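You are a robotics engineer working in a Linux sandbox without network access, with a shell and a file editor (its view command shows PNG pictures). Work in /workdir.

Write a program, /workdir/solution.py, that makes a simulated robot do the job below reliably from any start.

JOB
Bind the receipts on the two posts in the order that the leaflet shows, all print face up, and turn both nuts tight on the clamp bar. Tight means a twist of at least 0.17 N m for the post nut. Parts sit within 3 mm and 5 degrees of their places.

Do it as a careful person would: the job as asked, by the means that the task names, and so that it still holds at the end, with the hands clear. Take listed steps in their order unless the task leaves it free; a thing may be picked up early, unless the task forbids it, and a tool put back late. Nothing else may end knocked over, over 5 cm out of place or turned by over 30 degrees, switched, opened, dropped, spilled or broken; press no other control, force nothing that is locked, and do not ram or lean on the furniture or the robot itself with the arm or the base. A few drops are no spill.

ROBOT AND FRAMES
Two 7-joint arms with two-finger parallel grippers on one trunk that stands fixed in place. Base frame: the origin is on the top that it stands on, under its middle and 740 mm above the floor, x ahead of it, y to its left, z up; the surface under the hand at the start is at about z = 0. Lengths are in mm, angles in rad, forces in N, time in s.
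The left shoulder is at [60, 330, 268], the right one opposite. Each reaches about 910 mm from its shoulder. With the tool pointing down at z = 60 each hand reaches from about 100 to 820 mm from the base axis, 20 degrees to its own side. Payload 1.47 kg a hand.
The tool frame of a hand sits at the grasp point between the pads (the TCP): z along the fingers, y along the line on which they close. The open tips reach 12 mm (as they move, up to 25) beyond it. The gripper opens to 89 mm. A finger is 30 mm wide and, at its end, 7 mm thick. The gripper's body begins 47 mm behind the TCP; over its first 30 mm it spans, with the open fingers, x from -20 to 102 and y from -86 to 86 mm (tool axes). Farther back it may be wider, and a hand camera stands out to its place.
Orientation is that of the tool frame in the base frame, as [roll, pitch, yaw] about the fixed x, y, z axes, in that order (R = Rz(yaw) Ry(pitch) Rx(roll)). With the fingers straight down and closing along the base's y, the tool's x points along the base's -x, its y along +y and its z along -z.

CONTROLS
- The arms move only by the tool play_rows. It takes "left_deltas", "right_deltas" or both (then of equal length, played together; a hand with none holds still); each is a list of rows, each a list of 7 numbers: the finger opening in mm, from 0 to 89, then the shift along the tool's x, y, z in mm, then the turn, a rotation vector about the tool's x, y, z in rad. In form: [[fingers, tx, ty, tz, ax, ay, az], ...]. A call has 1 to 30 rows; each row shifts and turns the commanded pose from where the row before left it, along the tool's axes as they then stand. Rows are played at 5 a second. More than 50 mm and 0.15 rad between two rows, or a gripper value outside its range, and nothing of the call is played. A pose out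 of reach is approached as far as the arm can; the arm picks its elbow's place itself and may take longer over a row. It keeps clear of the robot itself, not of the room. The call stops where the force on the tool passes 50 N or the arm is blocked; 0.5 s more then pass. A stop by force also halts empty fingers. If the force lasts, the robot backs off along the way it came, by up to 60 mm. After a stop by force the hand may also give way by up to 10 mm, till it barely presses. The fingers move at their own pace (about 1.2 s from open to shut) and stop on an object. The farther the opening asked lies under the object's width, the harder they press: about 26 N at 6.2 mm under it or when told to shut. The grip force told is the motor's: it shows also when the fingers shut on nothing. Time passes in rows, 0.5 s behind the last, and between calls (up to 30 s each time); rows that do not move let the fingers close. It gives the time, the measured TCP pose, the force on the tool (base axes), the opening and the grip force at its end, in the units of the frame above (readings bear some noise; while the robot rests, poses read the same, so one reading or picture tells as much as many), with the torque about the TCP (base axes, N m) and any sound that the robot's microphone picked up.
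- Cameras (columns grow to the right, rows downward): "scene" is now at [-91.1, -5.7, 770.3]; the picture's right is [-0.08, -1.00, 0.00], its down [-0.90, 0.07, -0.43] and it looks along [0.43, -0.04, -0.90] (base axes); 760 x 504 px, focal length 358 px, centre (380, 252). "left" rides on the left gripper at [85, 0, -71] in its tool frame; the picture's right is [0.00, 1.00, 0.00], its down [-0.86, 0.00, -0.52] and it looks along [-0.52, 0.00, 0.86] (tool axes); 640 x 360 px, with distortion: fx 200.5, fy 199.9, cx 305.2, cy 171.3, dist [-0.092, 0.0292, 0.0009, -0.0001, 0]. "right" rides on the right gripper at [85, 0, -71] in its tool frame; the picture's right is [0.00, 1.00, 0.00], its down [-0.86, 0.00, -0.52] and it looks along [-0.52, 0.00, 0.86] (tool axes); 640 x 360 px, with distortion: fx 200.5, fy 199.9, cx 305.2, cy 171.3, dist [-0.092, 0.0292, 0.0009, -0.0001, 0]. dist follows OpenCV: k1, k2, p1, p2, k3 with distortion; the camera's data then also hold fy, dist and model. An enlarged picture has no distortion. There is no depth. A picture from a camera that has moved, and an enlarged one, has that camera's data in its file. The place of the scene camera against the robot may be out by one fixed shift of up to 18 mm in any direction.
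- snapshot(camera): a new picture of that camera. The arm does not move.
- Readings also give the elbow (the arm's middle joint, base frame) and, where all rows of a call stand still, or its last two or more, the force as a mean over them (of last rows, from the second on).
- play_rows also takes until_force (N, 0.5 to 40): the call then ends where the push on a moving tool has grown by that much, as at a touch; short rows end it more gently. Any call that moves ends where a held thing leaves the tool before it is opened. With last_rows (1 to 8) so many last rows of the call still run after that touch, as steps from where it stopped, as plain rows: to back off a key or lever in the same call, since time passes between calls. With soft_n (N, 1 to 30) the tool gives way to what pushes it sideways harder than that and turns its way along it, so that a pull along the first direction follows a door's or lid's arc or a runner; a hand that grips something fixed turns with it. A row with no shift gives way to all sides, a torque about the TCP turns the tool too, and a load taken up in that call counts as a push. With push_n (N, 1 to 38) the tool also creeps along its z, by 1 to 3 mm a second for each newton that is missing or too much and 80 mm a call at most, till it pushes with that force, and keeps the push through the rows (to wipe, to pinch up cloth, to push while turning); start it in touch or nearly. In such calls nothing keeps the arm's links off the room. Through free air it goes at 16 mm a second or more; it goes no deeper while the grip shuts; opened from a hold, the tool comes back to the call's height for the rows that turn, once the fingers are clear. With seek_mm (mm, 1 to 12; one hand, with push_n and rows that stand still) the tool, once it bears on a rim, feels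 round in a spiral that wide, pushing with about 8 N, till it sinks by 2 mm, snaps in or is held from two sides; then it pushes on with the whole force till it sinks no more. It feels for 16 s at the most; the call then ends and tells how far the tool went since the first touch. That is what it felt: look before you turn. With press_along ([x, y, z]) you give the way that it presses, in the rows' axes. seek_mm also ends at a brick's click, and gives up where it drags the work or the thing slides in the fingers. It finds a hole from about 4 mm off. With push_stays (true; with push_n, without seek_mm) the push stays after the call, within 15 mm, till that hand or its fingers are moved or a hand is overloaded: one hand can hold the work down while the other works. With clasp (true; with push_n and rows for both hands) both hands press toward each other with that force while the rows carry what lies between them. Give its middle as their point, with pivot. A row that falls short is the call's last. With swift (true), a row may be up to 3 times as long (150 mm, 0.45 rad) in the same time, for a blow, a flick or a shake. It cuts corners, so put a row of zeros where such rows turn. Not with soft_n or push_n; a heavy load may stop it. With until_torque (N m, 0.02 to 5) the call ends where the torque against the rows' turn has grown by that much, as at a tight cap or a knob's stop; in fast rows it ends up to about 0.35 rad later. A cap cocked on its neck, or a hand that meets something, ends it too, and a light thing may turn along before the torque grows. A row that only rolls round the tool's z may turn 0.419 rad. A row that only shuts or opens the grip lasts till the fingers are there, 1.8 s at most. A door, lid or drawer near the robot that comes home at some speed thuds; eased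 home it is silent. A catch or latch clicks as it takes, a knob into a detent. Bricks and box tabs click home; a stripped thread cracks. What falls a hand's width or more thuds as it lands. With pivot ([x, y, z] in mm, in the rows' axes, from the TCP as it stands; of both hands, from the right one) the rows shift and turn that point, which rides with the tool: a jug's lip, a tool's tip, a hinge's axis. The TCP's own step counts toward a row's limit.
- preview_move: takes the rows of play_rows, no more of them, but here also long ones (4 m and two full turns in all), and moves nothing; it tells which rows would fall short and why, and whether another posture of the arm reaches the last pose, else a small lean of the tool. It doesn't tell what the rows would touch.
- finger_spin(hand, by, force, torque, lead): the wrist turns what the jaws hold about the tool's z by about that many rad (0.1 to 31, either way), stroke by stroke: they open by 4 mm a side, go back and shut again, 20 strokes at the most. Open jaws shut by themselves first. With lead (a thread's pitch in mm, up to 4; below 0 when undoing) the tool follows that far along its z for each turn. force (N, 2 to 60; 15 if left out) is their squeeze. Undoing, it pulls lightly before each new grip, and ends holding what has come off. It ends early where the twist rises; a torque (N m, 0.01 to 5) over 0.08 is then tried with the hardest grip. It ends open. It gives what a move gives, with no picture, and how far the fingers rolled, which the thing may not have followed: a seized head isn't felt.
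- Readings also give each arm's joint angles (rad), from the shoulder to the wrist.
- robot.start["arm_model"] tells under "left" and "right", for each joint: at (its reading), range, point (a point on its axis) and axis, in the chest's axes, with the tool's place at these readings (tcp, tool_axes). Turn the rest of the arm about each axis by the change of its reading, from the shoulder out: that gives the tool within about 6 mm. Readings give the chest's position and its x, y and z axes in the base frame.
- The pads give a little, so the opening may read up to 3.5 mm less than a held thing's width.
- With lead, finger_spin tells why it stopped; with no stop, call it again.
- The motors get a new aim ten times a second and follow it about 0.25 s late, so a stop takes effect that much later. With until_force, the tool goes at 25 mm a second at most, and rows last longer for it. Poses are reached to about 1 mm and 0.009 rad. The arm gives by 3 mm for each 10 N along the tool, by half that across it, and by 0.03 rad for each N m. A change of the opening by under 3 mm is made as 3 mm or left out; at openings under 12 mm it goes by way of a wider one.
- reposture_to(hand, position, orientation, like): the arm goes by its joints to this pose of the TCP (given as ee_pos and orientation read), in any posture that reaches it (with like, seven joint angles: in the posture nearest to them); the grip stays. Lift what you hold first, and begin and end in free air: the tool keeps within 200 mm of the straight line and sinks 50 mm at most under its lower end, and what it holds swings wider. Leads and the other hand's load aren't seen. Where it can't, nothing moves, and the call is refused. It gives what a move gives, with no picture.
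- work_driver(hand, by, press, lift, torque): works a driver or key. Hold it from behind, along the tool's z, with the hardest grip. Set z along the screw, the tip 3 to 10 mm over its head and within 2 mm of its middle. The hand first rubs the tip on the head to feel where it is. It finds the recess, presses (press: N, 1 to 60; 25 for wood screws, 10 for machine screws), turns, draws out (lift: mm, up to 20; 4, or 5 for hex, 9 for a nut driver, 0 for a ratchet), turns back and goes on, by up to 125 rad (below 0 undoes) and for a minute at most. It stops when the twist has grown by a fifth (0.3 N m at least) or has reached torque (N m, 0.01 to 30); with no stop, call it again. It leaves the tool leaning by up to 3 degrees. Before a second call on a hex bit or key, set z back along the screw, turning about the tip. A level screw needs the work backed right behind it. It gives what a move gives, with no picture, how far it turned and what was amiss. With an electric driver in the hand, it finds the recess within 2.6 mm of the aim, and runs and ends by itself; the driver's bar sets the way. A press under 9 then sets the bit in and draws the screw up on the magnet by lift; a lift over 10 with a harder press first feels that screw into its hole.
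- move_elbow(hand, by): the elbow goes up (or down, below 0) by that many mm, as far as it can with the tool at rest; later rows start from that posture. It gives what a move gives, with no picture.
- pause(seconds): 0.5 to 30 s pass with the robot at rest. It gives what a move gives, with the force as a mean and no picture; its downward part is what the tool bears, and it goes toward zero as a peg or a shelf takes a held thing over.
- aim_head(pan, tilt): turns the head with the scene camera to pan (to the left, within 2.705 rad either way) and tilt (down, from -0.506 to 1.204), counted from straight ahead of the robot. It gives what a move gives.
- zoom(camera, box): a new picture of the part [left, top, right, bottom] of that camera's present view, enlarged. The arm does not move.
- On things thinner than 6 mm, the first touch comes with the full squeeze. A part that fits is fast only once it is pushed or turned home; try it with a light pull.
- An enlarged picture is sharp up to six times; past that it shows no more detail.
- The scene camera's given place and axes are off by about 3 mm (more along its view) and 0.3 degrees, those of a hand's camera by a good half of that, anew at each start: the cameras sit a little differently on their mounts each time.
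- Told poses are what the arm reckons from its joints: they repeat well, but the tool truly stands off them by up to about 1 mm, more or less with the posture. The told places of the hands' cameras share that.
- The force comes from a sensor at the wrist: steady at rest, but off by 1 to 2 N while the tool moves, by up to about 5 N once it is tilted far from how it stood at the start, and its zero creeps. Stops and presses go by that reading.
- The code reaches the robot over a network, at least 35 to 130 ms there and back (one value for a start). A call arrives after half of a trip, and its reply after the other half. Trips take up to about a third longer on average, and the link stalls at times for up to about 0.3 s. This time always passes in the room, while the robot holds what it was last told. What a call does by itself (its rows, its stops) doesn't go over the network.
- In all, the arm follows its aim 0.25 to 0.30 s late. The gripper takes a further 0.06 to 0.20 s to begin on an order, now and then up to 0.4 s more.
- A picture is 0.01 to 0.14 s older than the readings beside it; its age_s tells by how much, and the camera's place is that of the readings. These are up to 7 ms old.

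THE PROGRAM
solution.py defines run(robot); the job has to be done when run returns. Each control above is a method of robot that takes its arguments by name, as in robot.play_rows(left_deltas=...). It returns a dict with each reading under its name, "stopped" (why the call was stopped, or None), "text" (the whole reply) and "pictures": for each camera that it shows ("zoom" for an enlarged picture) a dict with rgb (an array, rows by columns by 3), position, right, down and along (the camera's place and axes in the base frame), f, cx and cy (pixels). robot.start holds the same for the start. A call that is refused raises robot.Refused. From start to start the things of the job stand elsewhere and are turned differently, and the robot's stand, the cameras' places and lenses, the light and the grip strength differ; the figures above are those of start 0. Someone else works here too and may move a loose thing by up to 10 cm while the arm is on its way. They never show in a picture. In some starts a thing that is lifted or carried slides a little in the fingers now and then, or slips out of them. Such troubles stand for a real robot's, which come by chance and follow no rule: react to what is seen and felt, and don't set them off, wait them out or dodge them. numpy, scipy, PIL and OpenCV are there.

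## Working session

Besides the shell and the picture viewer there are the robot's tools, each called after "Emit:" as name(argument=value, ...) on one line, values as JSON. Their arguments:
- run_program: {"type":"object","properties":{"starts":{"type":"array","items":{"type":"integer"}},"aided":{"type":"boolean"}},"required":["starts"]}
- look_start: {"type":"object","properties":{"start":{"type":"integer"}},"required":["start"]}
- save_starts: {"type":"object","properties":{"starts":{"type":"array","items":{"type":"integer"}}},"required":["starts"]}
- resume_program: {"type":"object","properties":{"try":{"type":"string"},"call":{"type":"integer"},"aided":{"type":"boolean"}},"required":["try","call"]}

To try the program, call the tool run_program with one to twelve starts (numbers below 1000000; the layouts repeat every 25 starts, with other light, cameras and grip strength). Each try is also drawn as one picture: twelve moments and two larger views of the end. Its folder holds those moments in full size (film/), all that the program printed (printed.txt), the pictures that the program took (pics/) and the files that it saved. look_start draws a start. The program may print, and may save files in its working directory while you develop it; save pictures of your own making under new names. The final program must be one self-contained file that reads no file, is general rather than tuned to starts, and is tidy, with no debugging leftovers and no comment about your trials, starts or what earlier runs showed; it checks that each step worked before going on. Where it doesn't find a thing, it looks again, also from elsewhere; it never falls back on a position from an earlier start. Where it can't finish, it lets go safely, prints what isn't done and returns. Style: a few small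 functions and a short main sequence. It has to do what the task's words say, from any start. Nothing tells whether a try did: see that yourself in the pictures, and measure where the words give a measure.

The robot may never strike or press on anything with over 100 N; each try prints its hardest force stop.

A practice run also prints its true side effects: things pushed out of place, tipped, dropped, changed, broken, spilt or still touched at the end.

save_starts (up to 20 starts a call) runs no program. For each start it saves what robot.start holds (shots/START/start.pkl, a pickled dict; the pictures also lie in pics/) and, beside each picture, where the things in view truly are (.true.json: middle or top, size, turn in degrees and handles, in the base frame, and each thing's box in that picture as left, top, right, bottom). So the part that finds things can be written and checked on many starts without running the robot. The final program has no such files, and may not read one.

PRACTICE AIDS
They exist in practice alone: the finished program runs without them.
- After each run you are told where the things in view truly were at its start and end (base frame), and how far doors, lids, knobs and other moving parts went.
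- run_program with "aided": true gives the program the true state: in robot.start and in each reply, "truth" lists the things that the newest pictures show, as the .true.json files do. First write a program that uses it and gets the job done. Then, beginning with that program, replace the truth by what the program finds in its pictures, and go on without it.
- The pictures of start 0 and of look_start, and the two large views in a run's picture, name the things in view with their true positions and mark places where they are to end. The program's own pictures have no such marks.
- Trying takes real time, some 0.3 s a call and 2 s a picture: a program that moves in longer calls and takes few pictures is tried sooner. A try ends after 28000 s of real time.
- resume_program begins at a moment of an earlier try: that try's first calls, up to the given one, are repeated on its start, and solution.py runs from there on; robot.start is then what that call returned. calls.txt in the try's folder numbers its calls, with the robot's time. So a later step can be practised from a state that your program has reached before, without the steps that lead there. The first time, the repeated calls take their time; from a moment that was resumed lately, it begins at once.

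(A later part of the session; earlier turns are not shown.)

```bash
cd /workdir && cp -r src src_v7 && wc -l src/*.py && cat src/a_head.py
```

```text
  119 src/a_head.py
  339 src/b_see.py
  236 src/c_move.py
  797 src/d_job.py
   78 src/z_debug.py
 1569 total
"""Binds the receipts: wads, dividers, cover and clamp bar go onto the posts, then both nuts are turned tight.

Lengths are in mm, angles in rad. A pose is a 4x4 matrix in the base frame. A part's frame lies in the middle
of its top face, x along its length, y toward its holes, z out of its print.
"""
import contextlib
import itertools
from dataclasses import dataclass, field, replace

import cv2
import numpy as np
from scipy.spatial.transform import Rotation


@dataclass(frozen=True)
class Part:
    name: str
    size: tuple           # length, width, thickness
    colour: tuple         # log red/green, log blue/green and log brightness, each against the wood of the top
    holes: tuple = ()     # x, y, radius
    tab: float = None     # y of a divider's tab
    shade: float = 0.35   # how far the log brightness may stray
    rounding: float = 0   # radius of its edges
    lie: str = "flat"     # or "face down" or "on edge"; the frame is then that of the side which is on top
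    label: tuple = field(default=(), compare=False)   # left, bottom, right, top
    load: tuple = field(default=(), compare=False)    # blocks that stand on it and hide its edges

    @property
    def nut(self):
        return self.name == "nut"

    @property
    def sheet(self):
        return self.size[1] in (55, 57)

    @property
    def thin(self):
        return self.size[2] < 4

    @property
    def wall(self):
        """How much of its side shows. That of the bar mirrors what lies round it."""
        return {"clamp bar": 0, "nut": 11}.get(self.name, self.size[2])


def punched(y):
    return (-40, y, 3.25), (40, y, 3.25)


def wad(name, colour):
    return Part(name + " wad", WAD_SIZE, colour, punched(15.5))


def divider(name, colour, tab):
    return Part(name + " divider", (130, 55, 1.5), colour, punched(15.5), tab=tab, shade=0.5)


WAD_SIZE = (130, 55, 12)
NAVY = (-0.37, 0.57, -0.62)
BACK = Part("binder back", (156, 70, 9), NAVY, label=(-66.1, 5.8, 54.1, 25.2), rounding=2.3)
COVER = Part("cover", (134, 57, 3), NAVY, punched(15.5), label=(-38, -21, 38, -1))
BAR = Part("clamp bar", (120, 18, 9), (-0.22, 0.34, 0.35), punched(0), shade=0.7)
BAR_ON_EDGE = replace(BAR, lie="on edge", size=(120, 9, 18), holes=())
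NUT = Part("nut", (25, 25, 16), (-0.23, 0.35, -0.8), ((0, 0, 2.85),), shade=0.5)
NUT_ON_EDGE = replace(NUT, lie="on edge", size=(25, 25, 25))
NUT_FACE_DOWN = replace(NUT, lie="face down")
NUT_RINGS = (12.75, 0), (12.75, -11), (7, -16)    # radius and height of the knurled disc's rims and of the boss's
FINGERTIP = Part("fingertip", (0, 0, 0), NUT.colour)     # a point to be pressed on
FINGERS = Part("fingers", (30, 104, 0), NUT.colour, shade=1)
LEAFLET_ORDER = (
    wad("white", (-0.2, 0.28, 0.5)), divider("red", (0.79, 0.26, -0.31), -20.6),
    wad("yellow", (-0.15, -0.22, 0.36)), divider("green", (-0.93, -0.2, -0.37), -6.9),
    wad("pink", (0.11, 0.38, 0.3)), divider("orange", (0.37, -0.3, 0), 6.9),
    wad("blue", (-0.44, 0.5, 0.3)), divider("purple", (0.2, 0.99, -0.12), 20.6),
    COVER, BAR)
POSTS = np.array([[-46, 15.5, 78], [34, 15.5, 78]])   # their tips, in the frame of the back


def lies(part):
    """The ways in which the part may come to lie, first as it should."""
    if part.sheet:
        return part, replace(part, lie="face down", tab=None, label=())
    return {NUT: (NUT, NUT_ON_EDGE, NUT_FACE_DOWN), BAR: (BAR, BAR_ON_EDGE)}.get(part, (part,))


# ---------------------------------------------------------------- poses

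def pose(position=(0, 0, 0), turn=(0, 0, 0)):
    matrix = np.eye(4)
    matrix[:3, :3] = Rotation.from_rotvec(turn).as_matrix()
    matrix[:3, 3] = position
    return matrix


def level(x, y, z, yaw=0.0):
    return pose((x, y, z), (0, 0, yaw))


def apply(matrix, points):
    return np.asarray(points, float) @ matrix[:3, :3].T + matrix[:3, 3]


def turn_of(matrix):
    return Rotation.from_matrix(matrix[:3, :3]).as_rotvec()


def yaw_of(matrix):
    return np.arctan2(matrix[1, 0], matrix[0, 0])


def tilt_of(matrix):
    return np.arccos(min(1.0, abs(matrix[2, 2])))


def wrap(angle):
    return (angle + np.pi) % (2 * np.pi) - np.pi


inv = np.linalg.inv
```

```bash
cd /workdir && cat src/c_move.py
```

```text
# ---------------------------------------------------------------- moving

DOWN = pose(turn=(np.pi, 0, 0))     # turns a level frame into a tool frame with the fingers down
PARKED = [-0.3, -0.96, -0.39, 2.5, -0.32, 1.56, -0.53]
ERR = []  #D
TRAVEL = 150                        # height of the TCP at which a held part clears the posts and the cartons


class Setback(Exception):
    """A step did not work out; it may when it is begun anew."""


class NotFound(Setback):
    pass


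class OutOfReach(Setback):
    pass


class NoGrip(Setback):
    pass


def fingertip(opening):
    """How far the fingertips reach beyond the TCP."""
    return np.interp(opening, [0, 25, 40, 55, 62, 70, 89], [24.8, 25.2, 24, 22, 20.7, 18.7, 12.2])


def raised(place, by):
    return level(0, 0, by) @ place


def at_height(place, z):
    return raised(place, z - place[2, 3])


def drawn_back(tool, by):
    return tool @ pose((0, 0, -by))


def hover(tool):
    """The pose at the travelling height from which the tool comes in to this one."""
    return at_height(drawn_back(tool, min(150, (TRAVEL - tool[2, 3]) / max(0.1, -tool[2, 2]))), TRAVEL)


def near_wall(tool):
    """Whether the wrist comes near the wall behind the top, or the leaflet that leans against it."""
    x, _, z = apply(tool, [(0, 0, -150), (0, 0, -270)]).T
    return (x > 430 + 0.7 * np.minimum(z, 240)).any()


def rows_along(start, goals, opening, step, turn_step):
    rows = []
    for goal in goals:
        shift, turn = goal[:3, 3] - start[:3, 3], turn_of(inv(start) @ goal)
        count = int(max(np.linalg.norm(shift) / step, np.linalg.norm(turn) / turn_step)) + 1
        for i in range(count):
            axes = (start @ pose(turn=turn * i / count))[:3, :3]
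            rows.append([float(value) for value in (opening, *shift @ axes / count, *turn / count)])
        start = goal
    return rows


class Arm:
    """One arm with its camera. tool is its measured pose, aim the commanded one, from which the rows go on."""

    def __init__(self, robot, name):
        self.robot, self.name, self.side = robot, name, 1 if name == "left" else -1
        self.base = np.array([60, 330 * self.side])
        self.opening, self.parked, self.stretched = 89, False, False
        self.hold = None    # the tool's pose in the frame of what it holds
        self.read(robot.start)
        self.aim = self.tool
        self.lens, self.lens_tool = robot.start["pictures"][name], self.tool
        self.eye, self.wood = apply(inv(self.tool), self.lens["position"]), wood_tint(self.lens)

    def read(self, reply):
        turn = Rotation.from_euler("xyz", reply[self.name + "_orientation"]).as_rotvec()
        self.tool = pose(reply[self.name + "_ee_pos"], turn)
        self.width, self.torque = reply[self.name + "_grip_width"], reply[self.name + "_wrist_torque"][2]
        self.wrist = -self.side * reply[self.name + "_joint angles"][6]     # grows as the tool rolls clockwise

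    def play(self, rows, **limits):
        """Tells whether the rows were played to their end."""
        reply = self.robot.play_rows(**{self.name + "_deltas": rows}, **limits)
        self.read(reply)
        self.stretched = "out of reach" in reply["text"]
        done = not reply["stopped"] and not self.stretched
        tell(self, reply, done)  #D
        if not done or "push_n" in limits:
            self.aim = self.tool
        return done

    def rest(self, count=1):
        return [[self.opening] + [0] * 6] * count

    def pressing(self, force):
        """The limits with which it presses straight down."""
        return dict(push_n=force, press_along=(-self.aim[2, :3]).tolist())

    def move(self, *goals, step=45, **limits):
        """Moves straight from goal to goal. Tells whether it got to the last."""
        rows = rows_along(self.aim, goals, self.opening, step, 0.14) + self.rest()
        self.aim, self.parked = goals[-1], False
        return all(self.play(rows[first:first + 30], **limits) for first in range(0, len(rows), 30))

    def touches(self, goal):
        """Moves toward the goal, the last stretch slowly, and tells whether it touched something before."""
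        way = goal[:3, 3] - self.aim[:3, 3]
        near = pose(-8 * way / np.linalg.norm(way)) @ goal
        return not (self.move(near, until_force=4) and self.move(goal, step=1.6, until_force=4))

    def sink(self, goal):
        """Goes straight down until it touches. The first legs are short, and each makes up for the play in the joints."""
        top, trim = self.aim[2, 3], np.zeros(2)
        for z in [*np.arange(top - 4, max(top - 38, goal[2, 3] + 2), -4), goal[2, 3]]:
            trim += 0.6 * (self.aim[:2, 3] - trim - self.tool[:2, 3])
            touched = not self.move(level(*trim, 0) @ at_height(goal, z), step=5, until_force=4)
            ERR.append(np.linalg.norm(self.tool[:2, 3] - goal[:2, 3]))  #D
            if touched:
                break
        note("sink", np.array(ERR)); del ERR[:]  #D

    def roll(self, by, **limits):
        count = int(abs(by) / 0.4) + 1
        self.aim = self.aim @ pose(turn=(0, 0, by))
        return self.play([[self.opening, 0, 0, 0, 0, 0, by / count]] * count + self.rest(2), **limits)

    def grip(self, opening):
        self.opening = float(min(opening, 89))
        self.play(self.rest())

    def holds(self, part):
        return abs(self.width - part.size[1]) < 2.5

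    def carried(self):
        """The pose of what it holds."""
        return self.tool @ inv(self.hold)

    def lift(self):
        if self.aim[2, 3] < TRAVEL - 1:
            self.move(at_height(self.aim, TRAVEL), step=25)

    def park(self):
        """Swings the arm out of the way of the other one and of the head's view."""
        if not self.parked:
            goal = level(200, 520 * self.side, 300) @ DOWN
            self.lift()
            self.move(*self.route(self.aim, goal))
            with contextlib.suppress(self.robot.Refused):
                self.read(self.robot.reposture_to(hand=self.name, position=goal[:3, 3].tolist(),
                                                  orientation=[np.pi, 0, 0], like=PARKED))
                self.aim = goal
            self.parked = True

    def bearing(self, place):
        x, y = place[:2, 3] - self.base
        return np.arctan2(y, x)

    def twist(self, place):
        """How far the wrist is wound at this tool pose."""
        return wrap(yaw_of(place) - self.bearing(place))

    def route(self, start, goal):
        """Waypoints that keep off the arm's own base and turn the wrist the way it is free to."""
        yaws = [self.bearing(end) + self.twist(end) for end in (start, goal)]
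        leans = [turn_of(level(0, 0, 0, -yaw) @ end @ DOWN) for yaw, end in zip(yaws, (start, goal))]
        nearest = min(300, *(np.linalg.norm(end[:2, 3] - self.base) + 40 for end in (start, goal)))
        points = []
        for share in (0.25, 0.5, 0.75):
            position, yaw, lean = (a + (b - a) * share for a, b in ((start[:3, 3], goal[:3, 3]), yaws, leans))
            out = position[:2] - self.base
            out *= max(1, nearest / np.linalg.norm(out))
            points.append(level(*(self.base + out), position[2], yaw) @ pose(turn=lean) @ DOWN)
        return points + [goal]

    def reaches(self, path):
        return reach_together({self: path})

    def travel(self, goal):
        if not self.move(*self.route(self.aim, goal)):
            raise Setback("the %s hand was stopped on its way" % self.name)
        off = inv(goal) @ self.tool
        if np.linalg.norm(off[:3, 3]) > 1.5 or np.linalg.norm(turn_of(off)) > 0.012:
            note("resync", off)  #D
            self.aim = self.tool

    def look(self, points):
        """An enlarged picture of the space round these points."""
        box = box_round(self.lens, apply(self.lens_tool @ inv(self.tool), points))
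        picture = self.robot.zoom(camera=self.name, box=box)["pictures"]["zoom"]
        return develop(dict(picture, position=apply(self.tool, self.eye)), self.wood)

    def blocks(self):
        """The gripper, as boxes that hide things from its camera."""
        half, tip = self.width / 2, fingertip(self.width)
        boxes = [((-45, -65, -200), (45, 65, -46))]
        for side in (-1, 1):
            for x, outer, low in ((16, half + 12, tip + 1), (19, half + 44, tip - 36)):
                boxes.append(((-x, min(side * half, side * outer), -50), (x, max(side * half, side * outer), low)))
        return [(self.tool, low, high) for low, high in boxes]


def reach_together(paths):
    """Whether these hands, one after the other, can each follow its path."""
    paths = {arm: arm.route(arm.aim, path[0]) + path[1:] for arm, path in paths.items()}
    if any(near_wall(tool) for path in paths.values() for tool in path):
        return False
    plans, deltas = {arm: rows_along(arm.aim, path, arm.opening, 1000, 4) for arm, path in paths.items()}, {}
    for arm in plans:
        deltas[arm.name + "_deltas"] = [row for mover, rows in plans.items()
                                        for row in (rows if mover is arm else arm.rest(len(rows)))]
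    try:
        text = arm.robot.preview_move(**deltas)["text"]
    except arm.robot.Refused as refusal:
        text = str(refusal)
    return "every row is in reach" in text


class Head:
    """The scene camera, aimed at the middle of the top."""

    def __init__(self, robot):
        self.robot = robot
        robot.aim_head(pan=-0.15, tilt=1.15)
        self.lens = robot.snapshot(camera="scene")["pictures"]["scene"]
        self.wood = wood_tint(self.lens)

    def look(self, points):
        return develop(self.robot.zoom(camera="scene", box=box_round(self.lens, points))["pictures"]["zoom"], self.wood)

    def blocks(self):
        return []
```

```bash
cd /workdir && sed -n 1,400p src/d_job.py
```

```text
# ---------------------------------------------------------------- finding

ELBOW_ROOM = 270    # nearer than this to an arm's base, the binder is hard to work at
CELL = 3            # of the map of the top
GRID = np.stack(np.meshgrid(np.arange(0, 540, CELL), np.arange(-560, 420, CELL), 0), -1)[:, :, 0]
POST_BLOCKS = tuple((np.eye(4), (x - 4, y - 4, 0), (x + 4, y + 4, z)) for x, y, z in POSTS)


class Job:
    """The robot, and what is known of the binder: the pose of its back and the parts on its posts."""

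    def __init__(self, robot):
        self.arms, self.head = [Arm(robot, "right"), Arm(robot, "left")], Head(robot)
        self.binder, self.stack = None, []
        self.held = None        # hand, part and the tool pose at which it was taken
        self.tried = []         # holds or stances that were tried in the present step
        self.setbacks = 0       # how many that step has had
        self.room = None        # how far the bare wood reaches round each cell of the top
        self.chance = np.random.default_rng(0)

    def park(self, but=None):
        for arm in self.arms:
            if arm is not but:
                arm.park()

    def seat(self, part, post=0):
        """The place of the next part, in the frame of the back."""
        top = sum(below.size[2] for below, _ in self.stack if below != NUT) + part.size[2]
        return level(*POSTS[post, :2], top) if part == NUT else level(-6, 15.5 * (part == BAR), top)

    def blocks(self):
        """The stack, in the frame of the back."""
        return tuple(as_block(part, seat) for part, seat in self.stack)

    def is_bound(self, part, place):
        """Whether this is a nut on a post, or another part in its seat."""
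        seats = [self.seat(NUT, post) for post in range(2)] if part.nut else [at for bound, at in self.stack if bound == part]
        return any(np.linalg.norm((self.binder @ seat - place)[:3, 3]) < 15 for seat in seats)

    def room_at(self, points):
        return np.nan_to_num(sample(self.room, (points - GRID[0, 0, :2]) / CELL))

    def at_binder(self, place):
        return (np.abs(apply(inv(self.binder), place[:3, 3])[:2]) < (150, 75)).all()


def top_sheet(stack):
    """The uppermost sheet of the binder, with what stands on it, and its seat."""
    part, seat = ([(BACK, np.eye(4))] + [item for item in stack if item[0] not in (BAR, NUT)])[-1]
    above = tuple(as_block(*item) for item in stack if item[0] in (BAR, NUT))
    return part if part == BACK else replace(part, label=(), load=moved(inv(seat), POST_BLOCKS + above)), seat


def calibrate(arm):
    """Finds where the camera sits on the hand by where it sees the fingers, if need be against another background."""
    for _ in range(2):
        picture = arm.look(space_round(FINGERS, arm.tool, 12))
        fits = [fit(picture, FINGERS, arm.tool @ level(*shift, 0), (10, 0.002)) for shift in circle(0, 0, 2.5, 6)]
        place, (quality,) = max(fits, key=lambda found: found[1])
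        note("calibrate", arm.name, quality, apply(inv(place), picture["position"]), keep("fingers", picture, part=FINGERS, place=place))  #D
        if quality > 0.85:
            arm.eye = apply(inv(place), picture["position"])
            return
        arm.park()


def overview(camera, middle, extent):
    return camera.look(apply(middle, np.c_[box_corners(-1, -1, 1, 1) * extent, np.zeros(4)]))


def survey(job):
    """Cameras that overlook the top, each with the middle and the extent of its share: the head, then the hands."""
    for _ in range(2):
        job.park()
        yield job.head, level(240, -80, 0), (290, 560)
    for arm, y in zip(np.repeat(job.arms, 2), (-450, -130, 130, 400)):
        job.park(but=arm)
        arm.opening = 89
        arm.travel(level(job.chance.uniform(340, 400), y + job.chance.uniform(-40, 40), 300) @ DOWN)
        yield arm, level(240, y, 0), (290, 340)


def identify(camera, options, place, blocks=(), extent=35, fallen=False):
    """In which of these ways an enlarged picture shows the part to lie near this place, and its pose or None."""
    heights = (0, 45) if fallen and not options[0].nut else (0,)
    picture = camera.look(np.vstack([space_round(options[0], raised(place, by), extent - 5) for by in heights]))
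    blocks = [*blocks, *camera.blocks()]
    best = GOOD, None, options[0]
    for anyhow in range(1 + fallen):
        for part in options if best[0] < 0.75 else ():
            plane = along_ray(picture, place, place[2, 3] + part.size[2] - options[0].size[2])
            best = max(best, (*detect(picture, part, plane, (extent, extent), blocks, anyhow), part), key=lambda fit: fit[0])
    note("examine", best[2].name, best[2].lie, best[0], best[1], tried()[:best[1] is None], keep("examine", picture, part=best[2], place=place, blocks=blocks, extent=extent, fallen=fallen, found=best[1]))  #D
    return best[2], best[1]


def examine(camera, part, place, blocks=(), extent=35, fallen=False):
    """The part's pose, or None if it does not lie so near this place."""
    return identify(camera, [part], place, blocks, extent, fallen)[1]


def sightings(job, options, height, fallen=False, looks=6):
    """In which way and at which level pose a part is seen to lie. The survey goes on only as far as they are asked for."""
    part = options[0]
    for look, (camera, middle, extent) in enumerate(itertools.islice(survey(job), looks)):
        picture, seen = overview(camera, middle, extent), []
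        note("survey", part.name, keep("survey", picture, part=part, place=raised(middle, height), extent=extent, blocks=camera.blocks()))  #D
        shapes = options if part == BAR else [part]
        spots = [patches(picture, shape, raised(middle, height), extent, 7 if part.nut else 4) for shape in shapes]
        for patch in itertools.chain(*itertools.zip_longest(*spots)):
            if patch is not None and patch[0, 3] < 525:
                seen += [found for found in [identify(camera, options, patch, fallen=fallen)] if found[1] is not None]
            if seen and not (part.nut or look):
                break
        for lie, place in seen:
            top = height + lie.size[2] - part.size[2]
            yield lie, level(*place[:2, 3], place[2, 3] if fallen and place[2, 3] > top + 25 else top, yaw_of(place))


def visit(job, place):
    """Brings an empty hand to where it sees this place from the side, if need be past the binder, and returns it."""
    def effort(arm, view, turn):
        behind = (view - place)[:2, 3] @ (job.binder - place)[:2, 3] > 0 and job.at_binder(place)
        turning = 2 if arm.parked else abs(arm.twist(view) - arm.twist(arm.aim)) / 3
        return awkwardness(job, arm, BAR, view) + turning + 3 * behind + 4 * (turn % 2)

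    options = [(arm, viewpoint(level(*place[:3, 3], yaw_of(place) + turn * np.pi / 2) @ DOWN, side), turn)
               for arm in job.arms for turn in range(4) for side in (1, -1)]
    for arm, view, _ in sorted(options, key=lambda option: effort(*option)):
        job.park(but=arm)
        if abs(arm.twist(view)) < 2.95 and arm.reaches([view]):
            arm.opening = 89
            arm.travel(view)
            return arm
    raise NotFound("no hand gets a view")


def viewpoint(tool, side):
    """From where the hand sees what lies under this pose, beside what it holds."""
    ahead = level(*tool[:2, 3], TRAVEL, yaw_of(tool))
    return ahead @ level(-30, 105 * side, 0) @ inv(ahead) @ at_height(tool, TRAVEL)


def facing(place, like):
    """The pose of a part on the posts, which hide which way round it lies, turned to face as this one does."""
    return place @ level(0, 0, 0, np.pi * (place[:3, 0] @ like[:3, 0] < 0))


def binder_under(job, sheet, seat):
    """The binder's pose that follows from that of its uppermost sheet."""
    return level(*sheet[:2, 3], BACK.size[2], yaw_of(facing(sheet, job.binder))) @ level(-seat[0, 3], 0, 0)


def sight_binder(job, arm, guess, stack, blocks=(), extent=35):
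    """Brings the binder's pose up to date, if it is seen near this guess with this stack, and tells whether it is.

    The uppermost sheet leads to it; the back and the posts are the proof.
    """
    top, seat = top_sheet(stack)
    sheet = examine(arm, top, guess @ seat, blocks, extent)
    guesses = [guess] + ([] if sheet is None else [binder_under(job, sheet, seat)])
    picture = arm.look(np.vstack([space_round(BACK, guesses[-1], 15), apply(guesses[-1], POSTS + (0, 0, 8))]))
    back, best = replace(BACK, load=tuple(as_block(*item) for item in stack)), GOOD
    for place in guesses:
        for _ in range(2):
            place, shares = fit(picture, back, level(*place[:2, 3], BACK.size[2], yaw_of(place)), (1.5, 0.002), [*blocks, *arm.blocks()])
        if min(shares) > best:
            job.binder, best = place, min(shares)
    note("posts", np.array(shares), best, job.binder, keep("binder", picture, part=back, place=place, guess=guesses[-1], blocks=[*blocks, *arm.blocks()], tool=arm.tool))  #D
    return best > GOOD


def pinpoint(arm, part, place, blocks):
    """Corrects a pose by enlarged pictures of the two holes or post tips. Their spacing tells how far away they are."""
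    marks, seen = POSTS if part == BACK else np.array(part.holes) * (1, 1, 0), []
    eye = apply(arm.tool, arm.eye)
    if part.nut or hidden(apply(place, marks), eye, [*blocks, *moved(place, part.load), *arm.blocks()]).any():
        note("pinpoint hidden")  #D
        return place
    for mark in marks:
        picture = arm.look(space_round(FINGERTIP, place @ level(*mark), 12))
        point, clarity = find_mark(picture, part, place, mark)
        note("pinpoint", part.name, point - mark, clarity, keep("mark", picture, part=part, place=place, mark=mark, shift=point - mark))  #D
        if clarity < 0.4:
            return place
        seen.append(apply(place, point) - eye)
    scale = np.linalg.norm(marks[1] - marks[0]) / np.linalg.norm(seen[1] - seen[0])
    left, right = apply(inv(place), eye + scale * np.array(seen))
    better = place @ level(*(left + right) / 2, np.arctan2(right[1] - left[1], right[0] - left[0])) @ level(*-marks.mean(0))
    note("pinpointed", part.name, "%.4f" % scale, inv(place) @ better)  #D
    return better if abs(scale - 1) < 0.03 else place


def find_binder(job):
    """Finds the binder by its uppermost sheet. If that is covered, the last pose seen stands."""
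    top, seat = top_sheet(job.stack)
    for _, place in sightings(job, [top], BACK.size[2] + seat[2, 3], looks=6 if job.binder is None else 2):
        if top == BACK:
            job.binder = place
            return
        guess = binder_under(job, place, seat)
        with contextlib.suppress(NotFound):
            if sight_binder(job, visit(job, guess), guess, job.stack):
                return
    if job.binder is None:
        raise NotFound("the binder is not to be seen")


def map_top(job):
    """Notes how far the bare wood reaches round each point of the top."""
    camera, middle, extent = next(survey(job))
    picture = overview(camera, middle, extent)
    tints = np.nan_to_num(tint(sample(picture["smooth"], project(picture, GRID))) - picture["wood"], nan=9)
    rough = cv2.morphologyEx(tints[..., 2], cv2.MORPH_GRADIENT, np.ones((3, 3))) > 0.22
    bare = (np.abs(cv2.blur(tints, (3, 3))) < (0.1, 0.14, 0.6)).all(-1) & ~rough
    job.room = CELL * cv2.distanceTransform(np.pad(bare, 1).astype(np.uint8), cv2.DIST_L2, 5)[1:-1, 1:-1]
    keep("spots", picture, part=BACK, spots=[], bare=bare)  #D


def free_spots(job, part):
    """Level poses for the part on bare wood where the hands work at ease, the roomiest first."""
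    map_top(job)
    nearest, elbow_room = (190, ELBOW_ROOM + 20) if part == BACK else (130, 230)
    easy = (GRID[..., 0] > nearest) & (GRID[..., 0] < 420)
    for arm in job.arms:
        easy &= np.linalg.norm(GRID[..., :2] - arm.base, axis=2) > elbow_room
    angles = np.arange(8) * np.pi / 8
    ends = (part.size[0] - part.size[1]) / 2 * np.c_[np.cos(angles), np.sin(angles)]
    rooms = [np.min([job.room_at(GRID[..., :2] + way * end) for way in (-1, 0, 1)], 0) for end in ends]
    score = np.minimum(np.max(rooms, 0), 80) - np.linalg.norm(GRID - (280, 0, 0), axis=2) / 40
    score, spots = score * easy, []
    while len(spots) < 5 and score.max() > part.size[1] / 2 + 5:
        at = np.unravel_index(score.argmax(), score.shape)
        spots.append(level(*GRID[at][:2], part.size[2], angles[np.argmax([each[at] for each in rooms])]))
        score[np.linalg.norm(GRID - GRID[at], axis=2) < 70] = 0
    note("spots", *spots)  #D
    return spots


# ---------------------------------------------------------------- picking up and putting down

def holding(part, place, turn, offset, lean):
    """A tool pose in the frame of the part, with the fingers along its long sides and clear of what lies under it."""
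    depth = {BACK: 7, BAR: 7, BAR_ON_EDGE: 7, NUT: 11, NUT_ON_EDGE: 20, NUT_FACE_DOWN: 16}.get(part, min(10, part.size[2]))
    if part.tab and 8 < place[2, 3] < 19:       # on the rails of its rest
        depth = 6
    tips = level(0, 0, 15 * abs(np.sin(lean)) - depth, turn) @ level(offset, 0, 0) @ DOWN @ pose(turn=(0, lean, 0))
    return drawn_back(tips, fingertip(part.size[1]))


def symmetric(part, place):
    """The poses in which the part looks as it does at this one."""
    count = {NUT: 8, NUT_FACE_DOWN: 8, BAR: 2, BAR_ON_EDGE: 2}.get(part, 1)
    return [place @ level(0, 0, 0, 2 * np.pi * i / count) for i in range(count)]


def bumps(job, part, tool):
    """Whether the gripper, open round this part, would touch the posts or the stack."""
    top = job.seat(COVER)[2, 3] - COVER.size[2]
    points = [contour(outline(BACK), np.zeros(3))[:, :3], contour(outline(COVER, -2), np.zeros(3), top, top)[:, :3] - (6, 0, 0),
              *(POSTS - (0, 0, below) for below in range(0, 70, 10))]
    x, y, z = apply(inv(tool) @ job.binder, np.vstack(points)).T
    aside = abs(y) - part.size[1] / 2
    fingers = (abs(x) < 20) & (aside > 4) & (aside < np.where(z < -8, 48, 18)) & (z < 15)
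    body = (abs(x) < 24 - z / 7) & (abs(y) < 65) & (z < -44)
    camera = (x > 55) & (x < 107) & (abs(y) < 22) & (z < -44)
    return (fingers | body | camera).any()


def wrist_reach(arm, tool):
    return np.linalg.norm(drawn_back(tool, 270)[:2, 3] - arm.base)


def awkwardness(job, arm, part, tool):
    """Grows with the reach, the wrist's winding, and the hand's nearness to its base, the binder and other things."""
    wide = part.size[1] / 2 + 47
    foremost = apply(tool, [(0, wide, -12), (0, -wide, -12), (102, 0, -50), (-40, 0, -150), (-50, 0, -270)])[:, 0].max()
    clutter = 0
    if tilt_of(tool) > 0.9:
        clutter = (job.room_at(apply(tool, [[(0, 0, -back) for back in range(60, 300, 40)]])[..., :2]) < 15).mean()
    return (np.linalg.norm(tool[:2, 3] - arm.base) / 400 + abs(arm.twist(tool)) / 8 + max(0, foremost - 490) / 30
            + max(0, 215 - wrist_reach(arm, tool)) / 8 + 20 * bumps(job, part, tool) + 2 * clutter)


def grasps(part):
    """Turn, offset along the part and lean of the holds to choose from. What has fallen over is held so that it can be swung back."""
    all_round = np.arange(24) * np.pi / 12
    if part == NUT:
        return [(turn, 3 * (lean > 0), lean) for turn in all_round for lean in (0, 0.25, 0.5, 0.7, 0.85)]
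    if part == FINGERTIP:
        return itertools.product(all_round[::2], [14], (0.25, 0.5, 0.75))
    if part.nut:
        return [(0, 5, -0.2), (0, 5, 0)] if part == NUT_ON_EDGE else [(turn, 10, 1.15) for turn in all_round]
    if part.lie == "face down":
        return [*itertools.product((0, np.pi), (-45, -30), (1.0, 0.85)), *itertools.product((0, np.pi), (0, -25), [0.25])]
    offsets = (-6, 6, -25, -35, -50) if part == BACK else (0, -25, 25) if part.tab else (0, -20, 20, -45)
    return itertools.product((0, np.pi), offsets, (0, 0.25, 0.45, 0.65))


def tipped(part, hold):
    """The tool's pose over a spot from which the part, once let go, falls one step nearer to lying as it should."""
    if part.sheet and tilt_of(hold) > 0.8:
        return level(-hold[0, 3], 0, 0) @ hold @ pose(turn=(0, -2, 0))
    return hold @ pose(turn={BAR_ON_EDGE: (0.65, 0, 0), NUT_ON_EDGE: (0, 1.2, 0), NUT_FACE_DOWN: (0, -1.4, 0)}.get(part, (0, 0, 0)))


def same_footing(part, tool, other):
    """Whether the fingers come down in the same places at these two poses."""
    tips = [apply(each, (0, 0, fingertip(part.size[1]))) for each in (tool, other)]
    return np.linalg.norm(tips[0] - tips[1]) < 12 and abs(tool[:3, 1] @ other[:3, 1]) > 0.98


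def choose(job, part, place, onward=None):
    """The plainest hand and hold that reach the part and, if there are any, one of the paths onward."""
    def cost(option):
        arm, (_, offset, lean), hold = option
        flush = part.thin and (part == COVER or job.setbacks or job.tried)     # only a fingertip's corner gets at its edge
        worn = sum(1.5 for earlier in job.tried if same_footing(part, place @ hold, earlier))
        best = {"flat": (0, 0.25 * bool(flush)), "on edge": (0, -0.2), "face down": (-45, 1.0)}[part.lie]
        return awkwardness(job, arm, part, place @ hold) + abs(offset - best[0]) / 25 + 8 * abs(lean - best[1]) + worn

    options = [(arm, grasp, holding(part, place, *grasp)) for arm in job.arms for grasp in grasps(part)]
    for arm, grasp, hold in sorted(options, key=cost):
        tool, above = place @ hold, hover(place @ hold)
        if abs(arm.twist(above)) < 3.05 and 185 < wrist_reach(arm, above) < 760 and not bumps(job, part, tool):
            paths = onward(arm, hold) if onward else [[above]]
            if paths:
                job.park(but=arm)
                there = [above, tool, above]
                if arm.reaches(there) and any(arm.reaches(there + arm.route(above, p[0]) + p[1:]) for p in paths):
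                    note("choose", arm.name, np.array(grasp), cost((arm, grasp, hold)))  #D
                    return arm, grasp
    raise OutOfReach("no hand reaches the " + part.name)


def take(arm, part, tool):
    """Goes down round the part and grips it. Tells whether it is between the fingers.

    The fingers reach farther as they shut, so the hand feels for what lies under the part and leaves room for that.
    """
    arm.opening = part.size[1] + 10
    growth = fingertip(part.size[1]) - fingertip(arm.opening)
    beyond = 3 / -tool[2, 2] if part.thin else 1
    if arm.move(hover(tool), drawn_back(tool, min(85, TRAVEL - tool[2, 3]))):
        touched = arm.touches(drawn_back(tool, -growth - beyond))
        short = growth - (inv(tool) @ arm.tool)[2, 3]
        if short < 7:
            ready = drawn_back(tool, short - 0.5 if touched and (part.thin or short > 0.5) else 0)
            if not arm.move(ready):     # fingers that come off the top may stop the move
                arm.move(ready)
            arm.grip(part.size[1] - 7)
        note("take", part.name, tool, "short", short, (inv(tool) @ arm.tool)[:3, 3], "width", arm.width)  #D
    if not arm.holds(part):
        release(arm, part)
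    return arm.holds(part)


def release(arm, part):
    arm.grip(part.size[1] + 9)
    arm.move(hover(arm.aim), step=25)


def grasp_at(job, part, place, onward=None):
    """Looks at the part from close by and grips it. Returns the hand."""
    for _ in range(4):
        arm, grasp = choose(job, part, place, onward)
        arm.opening = 89
        arm.travel(hover(place @ holding(part, place, *grasp)))
        expected, place = place, examine(arm, part, place, fallen=job.setbacks > 0)
        if place is None or job.is_bound(part, place) and not job.is_bound(part, expected):
            raise NotFound("the %s is no longer where it was seen" % part.name)
        place = min(symmetric(part, place), key=lambda same: np.linalg.norm(turn_of(inv(expected) @ same)))
        if np.linalg.norm(turn_of(inv(expected) @ place)) < 0.2 and abs(place[2, 3] - expected[2, 3]) < 15:
            job.tried.append(place @ holding(part, place, *grasp))
            if take(arm, part, job.tried[-1]):
                arm.hold = inv(place) @ arm.aim
                return arm
    raise NoGrip("the %s could not be gripped" % part.name)


def lowest(part, place):
    rim = outline(part)
    return min(apply(place, np.c_[rim, np.full(len(rim), z)])[:, 2].min() for z in (0, -part.size[2]))


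def pick(job, part, place, onward):
    """Grips the part and lifts it. At the binder it may be jammed on a post, so it is levelled and drawn straight up."""
    if tilt_of(place) > 0.3 and lowest(part, place) < 12 and job.setbacks % 3:
        raise NoGrip("the %s leans on something" % part.name)
    arm = grasp_at(job, part, place, onward)
    job.held, place = (arm, part, arm.aim), arm.carried()
    if job.at_binder(place):
        levelled = level(*place[:2, 3], place[2, 3] + 65 * np.sin(tilt_of(place)) + 2, yaw_of(place)) @ arm.hold
        arm.move(levelled, at_height(levelled, TRAVEL), step=8, until_force=15)
    else:
        arm.move(drawn_back(arm.aim, 25), step=12)
    arm.move(hover(arm.aim), step=30)
    if not arm.holds(part):
```

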